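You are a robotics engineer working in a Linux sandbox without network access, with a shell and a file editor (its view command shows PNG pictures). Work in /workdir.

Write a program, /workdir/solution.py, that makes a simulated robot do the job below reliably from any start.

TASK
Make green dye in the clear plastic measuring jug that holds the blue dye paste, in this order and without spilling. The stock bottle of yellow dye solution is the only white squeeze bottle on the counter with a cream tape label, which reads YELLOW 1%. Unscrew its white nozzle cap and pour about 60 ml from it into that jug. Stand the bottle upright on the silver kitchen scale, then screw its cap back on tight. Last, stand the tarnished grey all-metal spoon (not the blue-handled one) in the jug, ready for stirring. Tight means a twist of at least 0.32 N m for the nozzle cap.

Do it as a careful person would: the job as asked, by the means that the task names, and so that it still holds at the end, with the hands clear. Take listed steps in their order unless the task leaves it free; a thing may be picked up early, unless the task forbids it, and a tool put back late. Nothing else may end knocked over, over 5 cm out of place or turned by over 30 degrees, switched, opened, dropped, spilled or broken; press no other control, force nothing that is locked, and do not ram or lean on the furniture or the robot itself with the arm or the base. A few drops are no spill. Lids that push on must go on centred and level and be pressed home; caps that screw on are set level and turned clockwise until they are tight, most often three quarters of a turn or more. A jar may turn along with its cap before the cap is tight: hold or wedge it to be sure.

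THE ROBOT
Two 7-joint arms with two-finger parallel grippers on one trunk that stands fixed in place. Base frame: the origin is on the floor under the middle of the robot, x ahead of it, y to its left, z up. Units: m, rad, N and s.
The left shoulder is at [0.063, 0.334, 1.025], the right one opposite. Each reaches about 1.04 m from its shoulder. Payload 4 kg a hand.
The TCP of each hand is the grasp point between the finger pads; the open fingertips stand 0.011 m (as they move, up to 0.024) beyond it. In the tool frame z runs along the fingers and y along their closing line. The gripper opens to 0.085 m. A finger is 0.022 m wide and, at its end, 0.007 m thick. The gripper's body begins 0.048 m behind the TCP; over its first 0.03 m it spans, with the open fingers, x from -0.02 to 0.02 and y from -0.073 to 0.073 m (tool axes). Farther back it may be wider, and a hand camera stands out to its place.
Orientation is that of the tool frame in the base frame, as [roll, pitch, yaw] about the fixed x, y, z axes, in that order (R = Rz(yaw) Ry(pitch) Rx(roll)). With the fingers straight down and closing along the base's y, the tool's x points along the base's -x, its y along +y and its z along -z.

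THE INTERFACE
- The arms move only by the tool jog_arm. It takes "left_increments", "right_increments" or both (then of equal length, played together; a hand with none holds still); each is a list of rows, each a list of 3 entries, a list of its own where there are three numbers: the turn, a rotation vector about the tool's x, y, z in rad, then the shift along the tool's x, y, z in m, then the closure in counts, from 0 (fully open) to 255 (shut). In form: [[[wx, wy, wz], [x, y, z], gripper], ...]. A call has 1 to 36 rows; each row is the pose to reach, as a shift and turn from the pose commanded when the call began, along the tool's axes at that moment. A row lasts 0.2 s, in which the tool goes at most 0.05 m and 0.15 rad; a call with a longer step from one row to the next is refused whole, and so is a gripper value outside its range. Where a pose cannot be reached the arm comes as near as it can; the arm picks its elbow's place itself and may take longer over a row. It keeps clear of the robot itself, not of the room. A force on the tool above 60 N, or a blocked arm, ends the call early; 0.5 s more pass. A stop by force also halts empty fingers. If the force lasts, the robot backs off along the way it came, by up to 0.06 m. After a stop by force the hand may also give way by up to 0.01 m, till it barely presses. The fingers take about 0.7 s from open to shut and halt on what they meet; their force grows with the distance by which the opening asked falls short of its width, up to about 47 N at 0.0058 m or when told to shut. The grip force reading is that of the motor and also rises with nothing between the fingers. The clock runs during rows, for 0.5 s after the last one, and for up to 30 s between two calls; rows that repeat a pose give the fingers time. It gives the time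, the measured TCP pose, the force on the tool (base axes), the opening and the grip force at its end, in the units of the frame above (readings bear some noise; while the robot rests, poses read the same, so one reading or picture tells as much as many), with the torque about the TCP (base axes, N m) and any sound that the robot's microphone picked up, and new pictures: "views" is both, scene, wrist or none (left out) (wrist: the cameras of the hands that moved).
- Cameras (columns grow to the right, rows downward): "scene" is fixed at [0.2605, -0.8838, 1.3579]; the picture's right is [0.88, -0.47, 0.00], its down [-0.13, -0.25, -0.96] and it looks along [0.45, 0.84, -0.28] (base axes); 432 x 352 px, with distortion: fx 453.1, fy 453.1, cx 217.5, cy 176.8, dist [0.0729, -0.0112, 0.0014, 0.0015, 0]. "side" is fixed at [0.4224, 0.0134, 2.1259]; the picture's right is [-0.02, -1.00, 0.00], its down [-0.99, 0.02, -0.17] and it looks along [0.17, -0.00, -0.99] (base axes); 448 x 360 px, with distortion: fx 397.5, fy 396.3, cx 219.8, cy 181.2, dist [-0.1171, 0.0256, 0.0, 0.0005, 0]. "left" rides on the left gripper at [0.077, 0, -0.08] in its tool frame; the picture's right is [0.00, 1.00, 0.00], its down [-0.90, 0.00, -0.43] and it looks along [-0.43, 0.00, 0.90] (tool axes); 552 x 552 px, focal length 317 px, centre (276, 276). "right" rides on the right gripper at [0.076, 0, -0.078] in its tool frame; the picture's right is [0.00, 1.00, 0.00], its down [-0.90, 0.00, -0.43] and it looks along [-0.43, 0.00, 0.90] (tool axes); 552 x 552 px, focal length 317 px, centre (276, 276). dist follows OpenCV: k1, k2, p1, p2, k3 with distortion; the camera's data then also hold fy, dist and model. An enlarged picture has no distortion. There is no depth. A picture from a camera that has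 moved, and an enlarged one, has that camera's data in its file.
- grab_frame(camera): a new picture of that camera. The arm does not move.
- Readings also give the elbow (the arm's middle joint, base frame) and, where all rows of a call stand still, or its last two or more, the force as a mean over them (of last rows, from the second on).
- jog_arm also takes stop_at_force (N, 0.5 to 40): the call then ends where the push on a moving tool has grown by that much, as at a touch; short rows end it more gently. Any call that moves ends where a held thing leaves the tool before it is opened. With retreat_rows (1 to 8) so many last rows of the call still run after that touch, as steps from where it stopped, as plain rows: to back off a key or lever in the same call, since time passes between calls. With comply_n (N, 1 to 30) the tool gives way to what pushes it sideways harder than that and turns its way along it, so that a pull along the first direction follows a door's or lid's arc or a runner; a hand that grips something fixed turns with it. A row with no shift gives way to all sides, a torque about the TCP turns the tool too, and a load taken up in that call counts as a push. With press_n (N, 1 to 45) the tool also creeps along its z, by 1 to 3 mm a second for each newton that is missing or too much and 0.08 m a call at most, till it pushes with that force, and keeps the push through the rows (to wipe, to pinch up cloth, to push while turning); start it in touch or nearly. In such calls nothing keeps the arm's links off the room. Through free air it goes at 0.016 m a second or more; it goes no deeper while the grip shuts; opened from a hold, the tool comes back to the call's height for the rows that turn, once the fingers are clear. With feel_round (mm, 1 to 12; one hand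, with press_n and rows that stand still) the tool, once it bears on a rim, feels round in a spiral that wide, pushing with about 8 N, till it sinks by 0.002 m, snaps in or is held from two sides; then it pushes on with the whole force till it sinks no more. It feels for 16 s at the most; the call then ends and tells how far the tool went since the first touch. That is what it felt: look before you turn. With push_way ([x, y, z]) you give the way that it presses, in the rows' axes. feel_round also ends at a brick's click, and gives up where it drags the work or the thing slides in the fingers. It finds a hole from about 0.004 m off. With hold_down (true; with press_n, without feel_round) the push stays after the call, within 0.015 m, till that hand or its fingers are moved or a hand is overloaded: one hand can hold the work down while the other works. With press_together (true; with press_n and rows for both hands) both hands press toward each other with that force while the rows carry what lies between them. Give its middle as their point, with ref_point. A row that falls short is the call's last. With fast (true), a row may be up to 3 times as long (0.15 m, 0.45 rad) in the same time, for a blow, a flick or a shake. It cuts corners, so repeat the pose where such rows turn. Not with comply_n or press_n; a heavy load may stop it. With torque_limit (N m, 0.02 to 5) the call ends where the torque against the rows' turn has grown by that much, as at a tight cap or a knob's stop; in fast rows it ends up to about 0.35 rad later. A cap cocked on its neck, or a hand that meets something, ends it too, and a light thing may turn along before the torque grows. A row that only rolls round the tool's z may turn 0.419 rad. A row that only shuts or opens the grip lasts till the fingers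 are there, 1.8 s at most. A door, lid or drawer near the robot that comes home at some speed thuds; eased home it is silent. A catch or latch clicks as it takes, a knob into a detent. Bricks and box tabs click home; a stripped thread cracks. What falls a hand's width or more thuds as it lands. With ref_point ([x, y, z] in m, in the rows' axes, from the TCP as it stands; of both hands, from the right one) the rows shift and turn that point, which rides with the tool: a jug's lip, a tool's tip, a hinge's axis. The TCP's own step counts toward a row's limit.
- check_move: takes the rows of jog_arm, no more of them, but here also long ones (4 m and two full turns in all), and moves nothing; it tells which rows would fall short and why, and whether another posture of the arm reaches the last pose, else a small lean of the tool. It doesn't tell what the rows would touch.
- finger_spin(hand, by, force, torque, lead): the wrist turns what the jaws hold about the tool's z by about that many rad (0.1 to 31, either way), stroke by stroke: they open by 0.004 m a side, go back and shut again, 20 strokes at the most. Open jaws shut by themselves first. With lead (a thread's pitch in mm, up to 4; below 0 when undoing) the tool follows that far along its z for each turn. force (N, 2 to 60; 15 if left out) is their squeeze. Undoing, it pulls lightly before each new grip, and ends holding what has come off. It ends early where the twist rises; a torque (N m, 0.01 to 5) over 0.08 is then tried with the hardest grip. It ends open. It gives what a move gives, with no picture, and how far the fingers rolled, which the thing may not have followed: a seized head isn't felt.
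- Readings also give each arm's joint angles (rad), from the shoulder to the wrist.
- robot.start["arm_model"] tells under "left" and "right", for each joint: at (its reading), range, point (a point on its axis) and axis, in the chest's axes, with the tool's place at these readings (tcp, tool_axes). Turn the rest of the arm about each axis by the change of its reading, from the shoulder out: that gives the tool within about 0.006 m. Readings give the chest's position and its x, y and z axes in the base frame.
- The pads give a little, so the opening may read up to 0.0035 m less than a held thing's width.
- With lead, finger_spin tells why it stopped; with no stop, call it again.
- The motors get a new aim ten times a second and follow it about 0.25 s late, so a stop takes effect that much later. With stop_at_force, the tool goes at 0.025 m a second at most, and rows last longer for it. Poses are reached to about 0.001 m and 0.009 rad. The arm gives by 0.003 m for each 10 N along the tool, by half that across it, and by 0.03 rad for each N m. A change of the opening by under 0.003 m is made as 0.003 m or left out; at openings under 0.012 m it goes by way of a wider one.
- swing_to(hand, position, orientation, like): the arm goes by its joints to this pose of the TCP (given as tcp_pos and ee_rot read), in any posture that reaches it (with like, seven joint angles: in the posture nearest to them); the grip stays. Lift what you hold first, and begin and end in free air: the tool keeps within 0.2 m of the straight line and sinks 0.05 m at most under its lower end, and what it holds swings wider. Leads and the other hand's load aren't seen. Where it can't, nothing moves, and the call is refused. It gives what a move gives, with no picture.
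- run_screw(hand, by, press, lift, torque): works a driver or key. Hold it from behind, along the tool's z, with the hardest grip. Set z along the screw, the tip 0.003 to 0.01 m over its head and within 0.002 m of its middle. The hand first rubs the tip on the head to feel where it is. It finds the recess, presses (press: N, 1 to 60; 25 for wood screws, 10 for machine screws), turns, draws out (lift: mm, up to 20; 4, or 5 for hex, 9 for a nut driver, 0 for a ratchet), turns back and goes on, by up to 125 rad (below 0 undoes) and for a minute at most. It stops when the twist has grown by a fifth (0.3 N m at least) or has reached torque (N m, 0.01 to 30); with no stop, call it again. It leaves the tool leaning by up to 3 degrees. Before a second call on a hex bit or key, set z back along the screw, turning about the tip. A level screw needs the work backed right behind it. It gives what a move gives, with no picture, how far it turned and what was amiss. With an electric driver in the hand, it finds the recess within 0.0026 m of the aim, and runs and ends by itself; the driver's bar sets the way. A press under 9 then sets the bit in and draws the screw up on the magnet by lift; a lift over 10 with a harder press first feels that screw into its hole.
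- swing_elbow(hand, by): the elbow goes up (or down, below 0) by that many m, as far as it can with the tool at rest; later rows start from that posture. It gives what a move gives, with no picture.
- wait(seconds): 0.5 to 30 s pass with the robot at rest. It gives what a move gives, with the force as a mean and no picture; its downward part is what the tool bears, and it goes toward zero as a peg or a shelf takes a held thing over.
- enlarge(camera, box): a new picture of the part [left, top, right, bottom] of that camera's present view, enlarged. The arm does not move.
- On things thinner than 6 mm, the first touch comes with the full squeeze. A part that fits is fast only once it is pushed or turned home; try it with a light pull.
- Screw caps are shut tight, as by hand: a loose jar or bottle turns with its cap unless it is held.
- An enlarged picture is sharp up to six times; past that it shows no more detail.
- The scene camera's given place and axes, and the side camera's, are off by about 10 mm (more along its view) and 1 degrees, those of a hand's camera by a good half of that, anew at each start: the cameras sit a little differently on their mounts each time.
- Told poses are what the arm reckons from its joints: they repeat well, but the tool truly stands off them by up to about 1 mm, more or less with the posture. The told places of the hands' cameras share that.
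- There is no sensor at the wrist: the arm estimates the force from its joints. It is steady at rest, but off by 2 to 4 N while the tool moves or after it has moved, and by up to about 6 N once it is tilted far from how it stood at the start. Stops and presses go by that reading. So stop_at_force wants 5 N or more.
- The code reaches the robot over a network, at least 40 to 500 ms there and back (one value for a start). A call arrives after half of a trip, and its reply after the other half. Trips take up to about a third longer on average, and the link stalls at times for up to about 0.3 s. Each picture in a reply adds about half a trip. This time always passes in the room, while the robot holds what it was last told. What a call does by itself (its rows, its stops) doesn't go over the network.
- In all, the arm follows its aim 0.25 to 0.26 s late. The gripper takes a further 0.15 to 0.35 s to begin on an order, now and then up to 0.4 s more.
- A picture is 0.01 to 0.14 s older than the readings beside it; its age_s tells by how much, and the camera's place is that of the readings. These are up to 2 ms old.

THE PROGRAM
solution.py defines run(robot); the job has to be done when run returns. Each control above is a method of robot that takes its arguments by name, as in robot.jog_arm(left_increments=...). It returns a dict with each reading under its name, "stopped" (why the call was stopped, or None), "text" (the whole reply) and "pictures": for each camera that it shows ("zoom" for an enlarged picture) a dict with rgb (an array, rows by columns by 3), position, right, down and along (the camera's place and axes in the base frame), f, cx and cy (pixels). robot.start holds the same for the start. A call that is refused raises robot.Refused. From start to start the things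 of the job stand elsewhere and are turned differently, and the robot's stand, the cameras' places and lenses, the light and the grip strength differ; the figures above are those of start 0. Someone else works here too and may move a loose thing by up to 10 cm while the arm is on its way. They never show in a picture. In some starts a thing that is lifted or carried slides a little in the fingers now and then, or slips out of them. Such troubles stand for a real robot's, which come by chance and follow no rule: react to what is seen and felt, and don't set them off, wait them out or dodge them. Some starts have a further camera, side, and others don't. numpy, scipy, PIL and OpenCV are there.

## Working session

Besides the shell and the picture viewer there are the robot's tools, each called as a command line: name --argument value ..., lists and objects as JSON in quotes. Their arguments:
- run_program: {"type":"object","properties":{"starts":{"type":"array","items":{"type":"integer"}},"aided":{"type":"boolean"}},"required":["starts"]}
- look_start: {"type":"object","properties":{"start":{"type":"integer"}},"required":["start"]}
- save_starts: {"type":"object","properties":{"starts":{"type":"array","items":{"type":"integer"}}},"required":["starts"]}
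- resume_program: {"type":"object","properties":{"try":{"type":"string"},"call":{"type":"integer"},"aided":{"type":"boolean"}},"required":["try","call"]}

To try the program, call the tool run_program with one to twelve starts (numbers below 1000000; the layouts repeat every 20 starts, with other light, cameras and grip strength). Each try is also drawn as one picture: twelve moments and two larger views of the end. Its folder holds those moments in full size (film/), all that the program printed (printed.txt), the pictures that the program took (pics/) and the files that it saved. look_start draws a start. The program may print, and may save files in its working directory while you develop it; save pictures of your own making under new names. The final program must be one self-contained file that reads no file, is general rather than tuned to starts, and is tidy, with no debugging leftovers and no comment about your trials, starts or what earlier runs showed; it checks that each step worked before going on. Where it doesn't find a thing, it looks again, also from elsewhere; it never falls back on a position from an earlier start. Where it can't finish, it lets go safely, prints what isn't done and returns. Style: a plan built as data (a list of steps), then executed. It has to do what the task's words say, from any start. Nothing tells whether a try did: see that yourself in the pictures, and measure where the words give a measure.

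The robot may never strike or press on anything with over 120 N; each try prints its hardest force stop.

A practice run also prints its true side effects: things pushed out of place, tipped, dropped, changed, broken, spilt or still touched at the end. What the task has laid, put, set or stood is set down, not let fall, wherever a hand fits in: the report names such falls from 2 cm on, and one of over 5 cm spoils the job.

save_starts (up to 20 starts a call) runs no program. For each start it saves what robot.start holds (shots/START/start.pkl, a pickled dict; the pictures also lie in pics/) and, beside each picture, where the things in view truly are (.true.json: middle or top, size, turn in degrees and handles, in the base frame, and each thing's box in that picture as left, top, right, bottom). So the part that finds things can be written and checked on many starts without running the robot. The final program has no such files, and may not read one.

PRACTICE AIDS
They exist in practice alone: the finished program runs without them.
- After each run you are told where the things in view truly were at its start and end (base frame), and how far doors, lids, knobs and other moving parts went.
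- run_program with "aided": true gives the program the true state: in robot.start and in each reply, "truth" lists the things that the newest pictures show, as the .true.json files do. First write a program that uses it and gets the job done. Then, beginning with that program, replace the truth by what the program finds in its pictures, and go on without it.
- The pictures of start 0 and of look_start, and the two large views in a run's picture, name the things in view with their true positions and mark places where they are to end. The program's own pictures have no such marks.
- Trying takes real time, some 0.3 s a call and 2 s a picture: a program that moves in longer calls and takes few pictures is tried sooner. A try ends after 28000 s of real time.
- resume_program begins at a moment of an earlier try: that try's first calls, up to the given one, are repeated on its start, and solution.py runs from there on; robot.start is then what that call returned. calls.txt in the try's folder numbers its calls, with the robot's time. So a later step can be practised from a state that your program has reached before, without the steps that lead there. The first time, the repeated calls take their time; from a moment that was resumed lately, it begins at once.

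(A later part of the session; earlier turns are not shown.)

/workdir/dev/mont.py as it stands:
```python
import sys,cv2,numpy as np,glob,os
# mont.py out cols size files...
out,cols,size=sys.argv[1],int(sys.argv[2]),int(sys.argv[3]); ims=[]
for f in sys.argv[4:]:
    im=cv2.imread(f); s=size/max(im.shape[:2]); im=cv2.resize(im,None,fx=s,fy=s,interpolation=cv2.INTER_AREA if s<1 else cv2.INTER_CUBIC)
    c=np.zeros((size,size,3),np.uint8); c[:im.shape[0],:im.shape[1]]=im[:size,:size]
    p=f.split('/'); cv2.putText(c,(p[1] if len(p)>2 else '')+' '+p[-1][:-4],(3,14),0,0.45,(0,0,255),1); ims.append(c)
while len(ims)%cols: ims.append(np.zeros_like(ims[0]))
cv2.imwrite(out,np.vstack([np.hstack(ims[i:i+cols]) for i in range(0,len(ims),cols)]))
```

```bash
cd /workdir; sed -n 1000,1471p solution.py
```

```text
        span = (middle - half, middle + half)
        ends = [backed(around_cap(top + UP * 0.03, azimuth), back) for azimuth in span for back in (0, 0.08)]
        if all(job.right.posture(end, WRIST_DOWN) is not None for end in ends):
            return span
    return None


def stroke(job, seat, angle, lead, pace=radians(6.5), **limit):
    """Turns the right hand about the upright line through the cap."""
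    count = math.ceil(abs(angle) / pace)
    return job.right.play([shifted(turned(job.right.aimed, UP * part, seat), UP * lead * part / math.tau)
                           for part in np.arange(1, count + 1) * angle / count], **limit)


def see_held_cap(job):
    """Measures how the cap sits in the right hand. Gives the picture."""
    right = job.right
    for doubt in (1.0, 2.5):
        shot = right.look(hide_fingers=False)
        spread = np.multiply([0.002, 0.002, 0.002, 0.05, 0.05, 0], doubt)
        seen, part = fit([shot], CAP_FROM_ABOVE, right.thing(), spread, 4.0 * doubt ** 0.5, 0.01)
        if part > 0.55 and not right.dazzled:
            right.held = np.linalg.inv(right.at) @ seen @ pose(-UP * right.sight_error)
            break
    return shot


def gauge_cap(job):
    """Looks at the cap, gripped at a known height, and so learns the camera's error in height."""
    right = job.right
    height, right.sight_error = right.thing()[2, 3], 0.0
    see_held_cap(job)
    right.sight_error = right.thing()[2, 3] - height
    right.held = right.held @ pose(-UP * right.sight_error)


def grip_cap(job, seat, azimuth):
    top = seat + UP * LEAD * np.clip(THREAD - job.screwed, 0, THREAD + 1) / math.tau
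    job.right.go(around_cap(top, azimuth), step=0.012)
    job.right.grasp("cap", np.linalg.inv(around_cap(top, azimuth)) @ upright(top, azimuth))


def leave_cap(job):
    """Lets go of the cap and takes the right hand up and away."""
    job.right.release(CAP_RELEASE)
    lifted = shifted(job.right.aimed, UP * 0.025)
    job.right.travel(lifted, backed(lifted, 0.09), step=0.02)


def cap_lifts_off(job):
    """Pulls gently: a cap that is still on lifts the bottle and the left hand with it."""
    left, right = job.left, job.right
    before, height = right.aimed, left.at[2, 3]
    right.go(at_height(before, right.at[2, 3] + 0.007), step=0.002)
    if left.at[2, 3] - height < 0.001:
        return True
    right.go(before, step=0.003)
    return False


def bring_within_reach(job):
    """Draws the bottle nearer until the right hand can work its cap. Gives the span of the strokes."""
    left = job.left
    for _ in range(4):
        span = stroke_span(job)
        if span:
            return span
        nearer = backed(left.aimed, 0.03)
        left.travel(shifted(left.aimed, UP * 0.004), shifted(nearer, UP * 0.004), nearer, step=0.008)
        job.places["bottle"] = nearer @ BOTTLE_IN_HAND
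        study_bottle(job)
    raise Trouble("the right hand cannot reach the cap")


def unscrew_cap(job):
    right, (first, last) = job.right, bring_within_reach(job)
    seat = place(job.left.thing(), UP * CAP_SEAT)
    right.reach(backed(around_cap(seat + UP * 0.03, first), 0.08))
    right.grip = CAP_RELEASE
    right.travel(around_cap(seat + UP * 0.03, first), step=0.02)
    seen, part = fit([right.look()], CAP_FROM_ABOVE, pose(seat), [0.002, 0.002, 0, 0, 0, 0], 3.0, 0.01)
    if part > 0.4:
        seat = (seat + seen[:3, 3]) / 2
    while job.screwed > -2 * math.tau:
        grip_cap(job, seat, first)
        stroke(job, seat, last - first, LEAD)
        job.screwed -= last - first
        if job.screwed < 0:
            gauge_cap(job)
            if cap_lifts_off(job):
                job.screwed, job.uncapped_at = 0.0, job.places["bottle"]
                lifted = shifted(right.aimed, UP * 0.018)
                right.travel(lifted, backed(lifted, 0.08), step=0.012)
                study_bottle(job)
                return
        right.release(CAP_RELEASE)
        stroke(job, seat, first - last, 0, pace=radians(8))
    raise Trouble("the cap does not come off")


def see_cap_gap(job):
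    shot = look_at_bottle(job)
    return cap_gap(shot, shot.pose @ job.bottle_in_view)


def find_cap_again(job):
    leave_cap(job)
    if job.left.load != "bottle" or see_cap_gap(job) is None:
        raise Trouble("the cap has fallen")


# ---------------------------------------------------------------- pouring

DOSE = 60.0
LIP = np.array([0, -NECK_RADIUS, NECK_TOP])
POUR_PATH = np.array([    # tilt in degrees, then the lip's place beside and over the middle of the jug's rim
    [0, 0.085, 0.182], [15, 0.070, 0.165], [30, 0.055, 0.132], [45, 0.041, 0.094], [60, 0.027, 0.059],
    [72, 0.015, 0.040], [80, 0.011, 0.031], [90, 0.010, 0.024]])


def pouring(job, tilt):
    """The left tool's pose for this tilt, from the jug's left side, with the lower finger outside the rim.
    A bottle that has slid down in the fingers is held that much higher."""
    beside, over = (np.interp(math.degrees(tilt), POUR_PATH[:, 0], POUR_PATH[:, k]) for k in (1, 2))
    axes, over = turn([tilt, 0, 0]), over + max(0.0, slide(job))
    return job.left.carrying(pose(job.places["jug"][:3, 3] + [-0.010, beside, JUG_HEIGHT + over] - axes @ LIP, axes))


def tip(job, start, end, pace):
    count = math.ceil(abs(end - start) / pace) + 1
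    return [pouring(job, tilt) for tilt in np.linspace(start, end, count)[1:]]


def contents(job, least, most):
    """The ml in the bottle, held upright and still; None if the level does not show."""
    for _ in range(2):
        job.left.rest(2.0)
        volume = seen_volume(*see_held_bottle(job), least, most)
        if volume is not None:
            return volume
    return None


def pour_once(job, start, keep, lag):
    """Tips the bottle till it keeps so many ml, and rights it. Gives the tilt it reached."""
    left = job.left
    dry, final = tilt_that_keeps(start) - radians(12), tilt_that_keeps(keep) + lag
    left.play(tip(job, 0, dry, radians(4)))
    for _ in range(3):
        see_held_bottle(job)
        if not job.moved(JUG_KIND):
            break
        left.travel(shifted(left.aimed, UP * 0.07), shifted(pouring(job, dry), UP * 0.07), step=0.015)
        left.travel(pouring(job, dry), step=0.015)
    left.go(pouring(job, dry), step=0.005, spin=0.03)
    left.play(tip(job, dry, final, radians(1.2)) + [pouring(job, final)] * 18)
    reached = lean(left.thing())
    left.play(tip(job, final, dry, radians(3)) + [pouring(job, dry)] * 4 + tip(job, dry, 0, radians(4)))
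    return reached


def pour_dose(job):
    left = job.left
    job.watch(SCALE_KIND)
    carry_bottle(job, pouring(job, 0) @ left.held)
    if slide(job) > 0.012:
        raise left.slip()
    job.watch(JUG_KIND)
    if job.moved(JUG_KIND):
        carry_bottle(job, pouring(job, 0) @ left.held)
    left.travel(pouring(job, 0), step=0.02)
    job.full = job.full or contents(job, 100, 210)
    if job.full is None:
        raise Trouble("the level in the bottle cannot be seen")
    now, lag = job.full, POUR_LAG
    for _ in range(3):
        reached = pour_once(job, now, job.full - DOSE, lag)
        now = contents(job, job.full - DOSE - 20, now + 4)
        if now is None:
            print("the label hides the new level, so the dose goes by the tilt")
            job.poured = DOSE
            return
        job.poured = job.full - now
        print(f"the bottle held {job.full:.0f} ml and now holds {now:.0f} ml")
        lag = min(reached - tilt_that_keeps(now), lag + radians(2))
        if job.poured > DOSE - 7:
            return
    raise Trouble(f"only {job.poured:.0f} ml came out")


# ---------------------------------------------------------------- on the scale

def pan_middle(job):
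    return place(job.places["scale"], [-0.008, 0, SCALE_HEIGHT])


def stand_on_scale(job):
    left = job.left
    job.watch(SCALE_KIND)
    job.moved(SCALE_KIND)
    for _ in range(4):
        goal = upright(pan_middle(job), free_azimuth(job, pan_middle(job), radians(-40)))
        carry_bottle(job, goal)
        if not job.moved(SCALE_KIND):
            break
    left.go(left.carrying(shifted(goal, UP * 0.016)), step=0.015, spin=0.04)
    see_held_bottle(job)
    left.go(left.carrying(shifted(goal, UP * 0.004)), step=0.004, spin=0.04)
    touched = left.go(shifted(left.aimed, -UP * 0.028), step=0.0015, stop_at_force=5)
    if not touched:
        raise left.slip()
    left.release(40)
    job.places["bottle"] = goal
    left.rest(1.5)
    stood = bottle_between_fingers(look_at_bottle(job), job.bottle_outline, goal, goal)
    if stood is None or lean(stood) > radians(5) or abs(stood[2, 3] - goal[2, 3]) > 0.006:
        raise Slipped("bottle")
    job.places["bottle"] = at_height(stood, goal[2, 3])
    close_on_bottle(job, bearing(goal[:3, 0]))


def set_cap_on_neck(job, azimuth):
    """Sees the cap and the neck in one picture, lowers the cap on level and starts it on the thread,
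    which it sees from the side or else feels. After two misses it feels round. Gives the cap's seat."""
    left, right = job.left, job.right

    def over_neck(height):
        return right.carrying(upright(seat + UP * height, azimuth))

    seat = place(left.thing(), UP * CAP_SEAT)
    right.reach(backed(over_neck(0.03), 0.08))
    for nudge in [0, 0] + [0.0035 * heading(k * math.pi / 3) for k in range(6)]:
        right.travel(shifted(over_neck(0.045), -0.046 * heading(azimuth)), step=0.015)
        neck, part = fit([see_held_cap(job)], OPEN_NECK, left.thing(), [0.003, 0.003, 0, 0, 0, 0], 4.0, 0.003)
        seat = place(neck if part > 0.4 and not right.dazzled else left.thing(), UP * CAP_SEAT) + nudge
        right.travel(over_neck(0.045), over_neck(0.016), step=0.01)
        miss = (right.aimed[:3, 3] - right.at[:3, 3]) * [1, 1, 0]
        right.go(shifted(over_neck(0.0030), miss), step=0.002)
        stroke(job, seat, -radians(45), LEAD)
        gap = see_cap_gap(job)
        if (gap is not None and gap < 0.0085) or not cap_lifts_off(job):
            job.screwed = radians(45)
            return seat
        right.travel(shifted(right.aimed, UP * 0.03), step=0.01)
    raise Trouble("the cap does not go onto the neck")


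def twist(job):
    """The torque between the hands, from both arms' readings."""
    return (job.right.torque[2] - job.left.torque[2]) / 2


def tightening_stroke(job, seat, end):
    """Turns the cap clockwise up to this azimuth. Tells whether it has come up firmly against its seat."""
    right = job.right
    start, slack = bearing(right.aimed[:3, 2]), twist(job)
    pace = radians(6.5 if job.screwed + start - end < THREAD - radians(40) else 3)
    stopped = stroke(job, seat, end - start, LEAD, pace, torque_limit=TIGHT)
    job.screwed += start - bearing(right.at[:3, 2])
    if stopped:
        return stroke(job, seat, -radians(12), 0, radians(1.5), torque_limit=TIGHT)
    return job.screwed > THREAD + radians(45) and twist(job) - slack > 0.45     # the bottle turns in the left hand


def cap_is_down(job):
    """Tells a cap that is home from one that has jammed on its way."""
    gap = see_cap_gap(job)
    if job.screwed > THREAD - radians(40):
        return gap is None or gap < 0.003
    return gap is not None and gap < 0.0015


def screw_cap_on(job):
    right, (first, last) = job.right, bring_within_reach(job)
    seat = set_cap_on_neck(job, last)
    for _ in range(math.ceil((THREAD + math.tau) / (last - first)) + 1):
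        if tightening_stroke(job, seat, first) and cap_is_down(job):
            leave_cap(job)
            return
        right.release(CAP_RELEASE)
        stroke(job, seat, last - bearing(right.aimed[:3, 2]), 0, pace=radians(8))
        grip_cap(job, seat + UP * 0.0005, last)
    raise Trouble("the cap does not come tight")


def let_go_of_bottle(job):
    left = job.left
    job.watch(SCALE_KIND)
    left.release(OPEN)
    left.travel(backed(left.aimed, 0.06), step=0.015)
    standing = job.still_there(BOTTLE_KIND, left.look(), 0.1)
    left.travel(shifted(backed(left.aimed, 0.02), UP * 0.16))
    if not standing:
        raise Trouble("the bottle is not seen standing on the scale")


# ---------------------------------------------------------------- the spoon

SPOON_GRIP = np.array([-0.038, 0, 0.0240])      # the TCP in the spoon's frame: on the handle, tips on the counter
SPOON_TIP = np.array([0.094, 0, 0.002])
SPOON_IN_HAND = np.linalg.inv(pose(SPOON_GRIP, aim(math.pi, math.pi / 2)))
SPOON_LEAN, SPOON_AZIMUTH = radians(31), radians(-75)
SPOON_RELEASE = 150


def over_spoon(job, height):
    return shifted(job.places["spoon"] @ np.linalg.inv(SPOON_IN_HAND), UP * height)


def clear_of_spoon(job):
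    return drawn_in(over_spoon(job, 0.0))


def see_held_spoon(job):
    """Looks with both cameras at how the spoon sits in the left hand, and takes note of a clear change."""
    left, grip = job.left, np.array([SPOON_GRIP[0], 0, 0.005])
    shots, spread = [left.look(hide_fingers=False), job.right.look()], np.array([0.004, 0.001, 0.001, 0.05, 0.06, 0.02])
    fits = [fit_at(shots, SPOON, left.thing(), grip, spread * doubt, 4.0 * doubt ** 0.5) for doubt in (1.0, 2.5)]
    seen, part = max(fits, key=lambda pair: pair[1])
    if part > max(0.4, share(shots, SPOON, left.thing()) + 0.18):
        left.held = np.linalg.inv(left.at) @ seen


def find_spoon_again(job):
    left = job.left
    left.load = None
    if left.grips(0.001, 0.03) and apart(left.at, over_spoon(job, 0.0)) > 0.015:
        left.go(drawn_in(left.aimed))
        left.reach(clear_of_spoon(job))
        left.travel(over_spoon(job, 0.10))
        left.go(over_spoon(job, 0.0), step=0.004, stop_at_force=5)
    left.release(SPOON_RELEASE)
    left.go(backed(left.aimed, 0.09), drawn_in(backed(left.aimed, 0.09)))
    job.search(SPOON_KIND, job.places["spoon"][:3, 3], 0.25)


def take_spoon(job):
    left = job.left
    for attempt in range(4):
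        left.reach(clear_of_spoon(job))
        left.grip = 110
        for height in (0.10, 0.03):
            left.travel(over_spoon(job, height))
            if not job.still_there(SPOON_KIND, left.look(hide_fingers=False), 0.05 + 0.07 * attempt):
                break
        else:
            left.grip = SPOON_RELEASE
            left.go(over_spoon(job, 0.012), step=0.006)
            left.go(over_spoon(job, -0.0013), step=0.003)
            left.grasp("spoon", SPOON_IN_HAND)
            left.go(over_spoon(job, 0.02), step=0.005)
            left.travel(over_spoon(job, 0.10), clear_of_spoon(job), step=0.025)
            return
        find_spoon_again(job)
    raise Trouble("the spoon could not be picked up")


def spoon_in_jug(job, height, tilt=SPOON_LEAN):
    """The spoon's frame, leaning away from the hand, with its tip this high over the counter."""
    axes = aim(SPOON_AZIMUTH, tilt) @ SPOON_IN_HAND[:3, :3]
    tip_place = job.places["jug"][:3, 3] - heading(SPOON_AZIMUTH) * 0.027 + UP * height
    return pose(tip_place - axes @ SPOON_TIP, axes)


def stand_spoon(job):
    left = job.left
    job.watch(JUG_KIND)
    job.moved(JUG_KIND)
    left.reach(shifted(left.carrying(spoon_in_jug(job, JUG_HEIGHT + 0.05)), -0.13 * heading(SPOON_AZIMUTH)))
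    for _ in range(4):
        left.travel(left.carrying(spoon_in_jug(job, JUG_HEIGHT + 0.04)), step=0.025)
        if not job.moved(JUG_KIND):
            break
    for height, step in ((0.06, 0.015), (0.015, 0.01), (0.005, 0.002)):
        see_held_spoon(job)
        left.go(left.carrying(spoon_in_jug(job, height)), step=step, spin=0.04)
    left.release(SPOON_RELEASE)
    left.travel(backed(left.aimed, 0.10), step=0.015)
    _, part = fit([left.look(hide_fingers=False), job.right.look()], SPOON, spoon_in_jug(job, 0.004, radians(38)),
                  [0.006, 0.008, 0.006, 0.15, 0.06, 0.10], 5.0, 0.003)
    if part < 0.3:
        raise Trouble("the spoon is not seen standing in the jug")


# ---------------------------------------------------------------- letting go

def clear_hands(job):
    """Takes each hand up and to its own side. A hand that could not set its load down keeps it."""
    for arm, side in ((job.left, (0.10, 1.0)), (job.right, (-1.0, -0.25))):
        if not arm.grips(0.001, 0.07):
            arm.release(OPEN)
        high = drawn_in(arm.aimed)
        arm.go(at_height(arm.aimed, max(arm.aimed[2, 3], COUNTER + 0.22)),
               shifted(high, [0, np.clip(high[1, 3], *side) - high[1, 3], 0]))


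def free_right_from_bottle(job):
    right = job.right
    if "bottle" in job.places and apart(right.at, shifted(job.places["bottle"], UP * CAP_SEAT)) < 0.03:
        leave_cap(job)


def free_left(job):
    left = job.left
    if left.load == "spoon":
        find_spoon_again(job)
    elif left.grips(0.025, 0.056) or left.at[2, 3] < COUNTER + 0.15 and abs(left.at[2, 2]) < 0.3:
        put_bottle_back(job)


def lay_cap_down(job):
    """Sets a cap that is still in the hand on the scale, or on the bottle's old place if the scale is taken."""
    right = job.right
    if right.load == "cap":
        spot = job.uncapped_at if job.places["bottle"][2, 3] > COUNTER + 0.01 else pose(pan_middle(job))
        goal = right.carrying(shifted(spot, UP * CAP_HEIGHT))
        job.left.reach(pose([0.42, 0.35, COUNTER + 0.35], aim(0, math.pi / 2)))
        right.reach(backed(goal, 0.22))
        right.travel(backed(goal, 0.02), step=0.02)
        right.go(goal, step=0.003, stop_at_force=8)
        right.release(CAP_RELEASE)
        right.travel(backed(right.aimed, 0.22), step=0.02)


# ---------------------------------------------------------------- the plan

PLAN = [
    ("find the bottle, jug, scale and spoon", survey),
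    ("take hold of the stock bottle", take_bottle),
    ("unscrew its cap", unscrew_cap),
    ("pour 60 ml into the jug", pour_dose),
    ("stand the bottle on the scale", stand_on_scale),
    ("screw its cap on tight", screw_cap_on),
    ("let go of the bottle", let_go_of_bottle),
    ("pick up the grey spoon", take_spoon),
    ("stand the spoon in the jug", stand_spoon),
    ("take the hands clear", clear_hands),
]
AFTER_A_SLIP = {
    "bottle": [("set the bottle down", put_bottle_back), ("take hold of the stock bottle", take_bottle)],
    "cap": [("look for the cap", find_cap_again), ("unscrew its cap", unscrew_cap)],
    "spoon": [("look for the spoon", find_spoon_again), ("pick up the grey spoon", take_spoon)],
}
GIVING_UP = [free_right_from_bottle, free_left, lay_cap_down, clear_hands]
MOST_SLIPS = 6


def give_up(job, robot):
    for step in GIVING_UP:
        try:
            step(job)
        except (Trouble, robot.Refused) as trouble:
            print(f"while letting go: {trouble}")


def run(robot):
    job, steps, slips = Job(robot), list(PLAN), 0
    while steps:
        what, step = steps[0]
        print(what)
        try:
            step(job)
            steps.pop(0)
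        except (Trouble, robot.Refused) as trouble:
            print(f"stopped: {trouble}")
            if not isinstance(trouble, Slipped) or slips == MOST_SLIPS:
                give_up(job, robot)
                print("not done: " + "; ".join(what for what, _ in steps))
                return
            slips, remedy = slips + 1, AFTER_A_SLIP[trouble.thing]
            steps = remedy + [entry for entry in steps if entry not in remedy]
    print(f"done, with about {job.poured:.0f} ml poured")
```

```bash
cd /workdir; grep -n "report(" dev/part2.py | sed -n 1,60p; ls runs/037_start648316 runs/037_start648316/pics | head -120; head -60 runs/037_start648316/lines.txt
```

```text
45:        report(reply.get("stopped") and f"  {self.hand} stopped: {reply['stopped']}")
114:            report(f"  {self.hand} missed by {apart(self.at, goals[-1]):.4f} {np.linalg.norm(turn_between(self.at, goals[-1])):.3f}")
127:            report(f"  {self.hand} swing refused {refusal}")
191:            report(f"  {kind.name} at {frame[:2, 3].round(4)} {math.degrees(bearing(self.places[kind.name][:3, 0])):.0f}")
238:    report(f"  {len(shots)} views, {agreeing} features, mounts {[(m[:3, 3] * 1000).round(1) for m in mounts.values()]}")
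244:        report(f"  {hand} dazzled {arm.dazzled}")
289:            report(f"  approach {math.degrees(azimuth):.1f} merit {merit(azimuth):.3f}")
297:    report(f"  held bottle {(change[:3, 3] * 1000).round(1)} {np.degrees(turn_between(np.eye(4), change)).round(1)}")
316:    report(f"  sight error {job.left.sight_error * 1000:.1f}")
437:        report(f"  held cap {((np.linalg.inv(right.thing()) @ seen)[:3, 3] * 1000).round(1)} {np.degrees(turn_between(right.thing(), seen)).round(1)} {part:.2f}")
471:    report(f"  pull lifts the left hand by {(left.at[2, 3] - height) * 1000:.1f}")
499:    report(f"  cap from above {((seen[:3, 3] - seat) * 1000).round(1)} {part:.2f}")
576:    report(f"  tilt {math.degrees(final):.2f} reached {math.degrees(reached):.2f}")
605:        report(f"  full {job.full:.1f} now {now:.1f} poured {job.poured:.1f} lag {math.degrees(lag):.2f}")
630:    report(f"  touched {touched} at {(left.thing()[2, 3] - goal[2, 3]) * 1000:.1f} mm")
637:    report(stood is not None and f"  stands {stood[:3, 3].round(4)} lean {math.degrees(lean(stood)):.1f}")
657:        report(f"  neck {((place(neck, UP * CAP_SEAT) - seat) * 1000).round(1)} {part:.2f}")
662:        report(f"  miss {(miss * 1000).round(1)} held up {((right.at - right.aimed)[:3, 3] * 1000).round(1)}")
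665:        report(f"  held up {((right.at - right.aimed)[:3, 3] * 1000).round(1)}")
685:    report(f"  turned {math.degrees(job.screwed):.0f} twist {twist(job) - slack:.2f} slack {slack:.2f}")
746:    report(f"  held spoon {((place(np.linalg.inv(left.at @ SPOON_IN_HAND) @ seen, grip) - grip) * 1000).round(1)} {np.degrees(turn_between(np.eye(4), np.linalg.inv(left.at @ SPOON_IN_HAND) @ seen)).round(1)} {fits[0][1]:.2f} {fits[1][1]:.2f} width {left.width}")
808:    report(f"  spoon stands {place(frame, SPOON_TIP).round(3)} {frame[:3, 0].round(2)} {part:.2f}")
runs/037_start648316:
calls.txt
film
film.png
lines.txt
log.pkl
pics
printed.txt
solution.py

runs/037_start648316/pics:
000_left.json
000_left.png
000_right.json
000_right.png
000_scene.json
000_scene.png
000_side.json
000_side.png
003_right.json
003_right.png
005_right.json
005_right.png
008_left.json
008_left.png
011_left.json
011_left.png
014_left.json
014_left.png
016_left.json
016_left.png
019_left.json
019_left.png
022_right.json
022_right.png
024_right.json
024_right.png
027_right.json
027_right.png
033_left.json
033_left.png
035_left.json
035_left.png
039_left.json
039_left.png
043_right.json
043_right.png
073_right.json
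073_right.png
074_right.json
074_right.png
078_left.json
078_left.png
081_left.json
081_left.png
084_left.json
084_left.png
086_right.json
086_right.png
089_left.json
089_left.png
092_left.json
092_left.png
093_right.json
093_right.png
099_left.json
099_left.png
102_right.json
102_right.png
104_left.json
104_left.png
106_left.json
106_left.png
107_right.json
107_right.png
109_left.json
109_left.png
115_left.json
115_left.png
118_left.json
118_left.png
122_right.json
122_right.png
123_right.json
123_right.png
127_left.json
127_left.png
132_right.json
132_right.png
133_right.json
133_right.png
137_left.json
137_left.png
142_right.json
142_right.png
143_right.json
143_right.png
147_left.json
147_left.png
151_right.json
151_right.png
152_right.json
152_right.png
157_left.json
157_left.png
161_right.json
161_right.png
162_right.json
162_right.png
167_left.json
167_left.png
171_right.json
171_right.png
172_right.json
172_right.png
176_left.json
176_left.png
181_right.json
181_right.png
182_right.json
  0     0 == find the bottle, jug, scale and spoon
 20    57  10 views, 361 features, mounts [array([-2.5, -0.4,  5.3]), array([ 6.2, -0.3,  4. ])]
 20    57  left dazzled False
 20    57  right dazzled True
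 20    57  bottle at [ 0.666  -0.1622] 0
 20    57  jug at [ 0.6485 -0.0171] -150
 20    57  scale at [ 0.7487 -0.3482] 1
 20    57  spoon at [0.6606 0.381 ] -90
 20    57 == take hold of the stock bottle
 20    57  approach 7.5 merit 0.025
 24    81  bottle near [ 0.6621 -0.1627] 0.87
 26    83  bottle near [ 0.6612 -0.163 ] 0.82
 29    87  standing bottle [0.48, 0.46, 0.46, 0.76, 0.76, 0.76, 0.76, 0.76, 0.76]
 29    87  sight error 1.4
 29    87  held bottle [-0.2  0.7 -0.1] [ 0.1 -1.1  0. ]
 29    87 == unscrew its cap
 32    97  cap from above [ 1.5 -2.9  0. ] 0.25
 56   149  held cap [ 3.8 -1.4  3.8] [-0.3  0.7 -0. ] 0.48
 57   149  held cap [ 4.1 -1.3  4.3] [-0.9  0.2 -0. ] 0.50
 58   151  pull lifts the left hand by 0.2
 60   153  standing bottle [0.51, 0.51, 0.74, 0.77, 0.77, 0.77, 0.77, 0.44, 0.44]
 60   153  sight error 0.7
 60   153  held bottle [-0.6  0.4 -0.3] [-0.2 -0.6 -0. ]
 60   153 == pour 60 ml into the jug
 63   158  bottle fits [0.91, 0.91, 0.91, 0.86, 0.36, 0.36, 0.2, 0.23]
 63   158  held bottle [-0.4  0.5 -0.5] [-0.2 -0.7 -0.2]
 65   162  bottle fits [0.91, 0.91, 0.91, 0.79, 0.25, 0.37, 0.25, 0.22]
 65   162  held bottle [-0.7  0.6 -0.4] [-0.1 -0.6 -0.2]
 70   168  bottle fits [0.91, 0.91, 0.91, 0.9, 0.19, 0.3, 0.23, 0.22]
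 70   168  held bottle [-0.6  0.7 -0.1] [-0.1 -0.6 -0.2]
 70   168  level [(151.0, 0.044)] noise 0.0010
 72   173  bottle fits [0.83, 0.83, 0.83, 0.42, 0.23, 0.37, 0.36, 0.24]
 72   173  held bottle [-1.  -0.9 -0.4] [-0.2 -0.6  0.1]
 75   182  tilt 86.65 reached 86.56
 78   191  bottle fits [0.87, 0.87, 0.87, 0.88, 0.18, 0.29, 0.39, 0.22]
 78   191  held bottle [-0.4  0.8  0. ] [-0.  -0.6 -0.1]
 78   191  level [(92.0, 0.042)] noise 0.0009
 78   191 == the bottle held 151 ml and now holds 92 ml
 78   191  full 151.0 now 92.0 poured 59.0 lag 2.41
 78   191 == stand the bottle on the scale
 80   194  approach -40.0 merit 0.030
 82   195  bottle fits [0.9, 0.9, 0.9, 0.38, 0.28, 0.32, 0.38, 0.21]
 82   195  held bottle [-0.8  0.3 -0.5] [-0.1 -0.6 -0.5]
 84   201  bottle fits [0.88, 0.88, 0.88, 0.89, 0.29, 0.36, 0.31, 0.2]
 84   201  held bottle [-1.5  0.4 -0.3] [-0.3 -0.7 -0.2]
 87   204  bottle fits [0.82, 0.82, 0.82, 0.81, 0.36, 0.36, 0.34, 0.2]
 87   204  held bottle [-1.3  0.4 -0. ] [-0.3 -0.6 -0.3]
 89   208  left stopped: stopped in row 7 (left hand): the force on the tool changed by as much as was asked; the commanded pose now lies on the row's line, as far along as the tool got
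 89   208  touched True at -0.1 mm
 92   211  bottle fits [0.9, 0.9, 0.91, 0.9, 0.84, 0.33, 0.34, 0.21]
 92   211  stands [ 0.7414 -0.349   0.9177] lean 0.9
 95   215  standing bottle [0.46, 0.45, 0.81, 0.81, 0.81, 0.81, 0.81, 0.44, 0.44]
 95   215  sight error 0.5
 95   215  held bottle [-1.5  0.5  0.1] [-0.3 -0.9  0. ]
 95   215 == screw its cap on tight
 98   220  held cap [ 4.6 -1.1  5.2] [-1.2  0.7 -0. ] 0.44
 99   220  held cap [ 5.  -1.   5.1] [-3.7  0.7 -0. ] 0.42
 99   220  neck [ 4.  -6.6  0.1] 0.50
101   225  miss [ 0.6  0.3 -0. ] held up [-0.4 -0.2  8.3]
103   227  cap gap 5.8 0.29
```

```bash
cd /workdir/dev; R=/workdir/runs/037_start648316/pics; python mont.py /tmp/m1.png 3 552 $R/043_right.png $R/073_right.png $R/122_right.png $R/123_right.png $R/127_left.png $R/137_left.png; grep -n "true\|bottle\|cap" /workdir/runs/037_start648316/printed.txt | head -20
```

```text
2:== stopped: the cap does not go onto the neck
```

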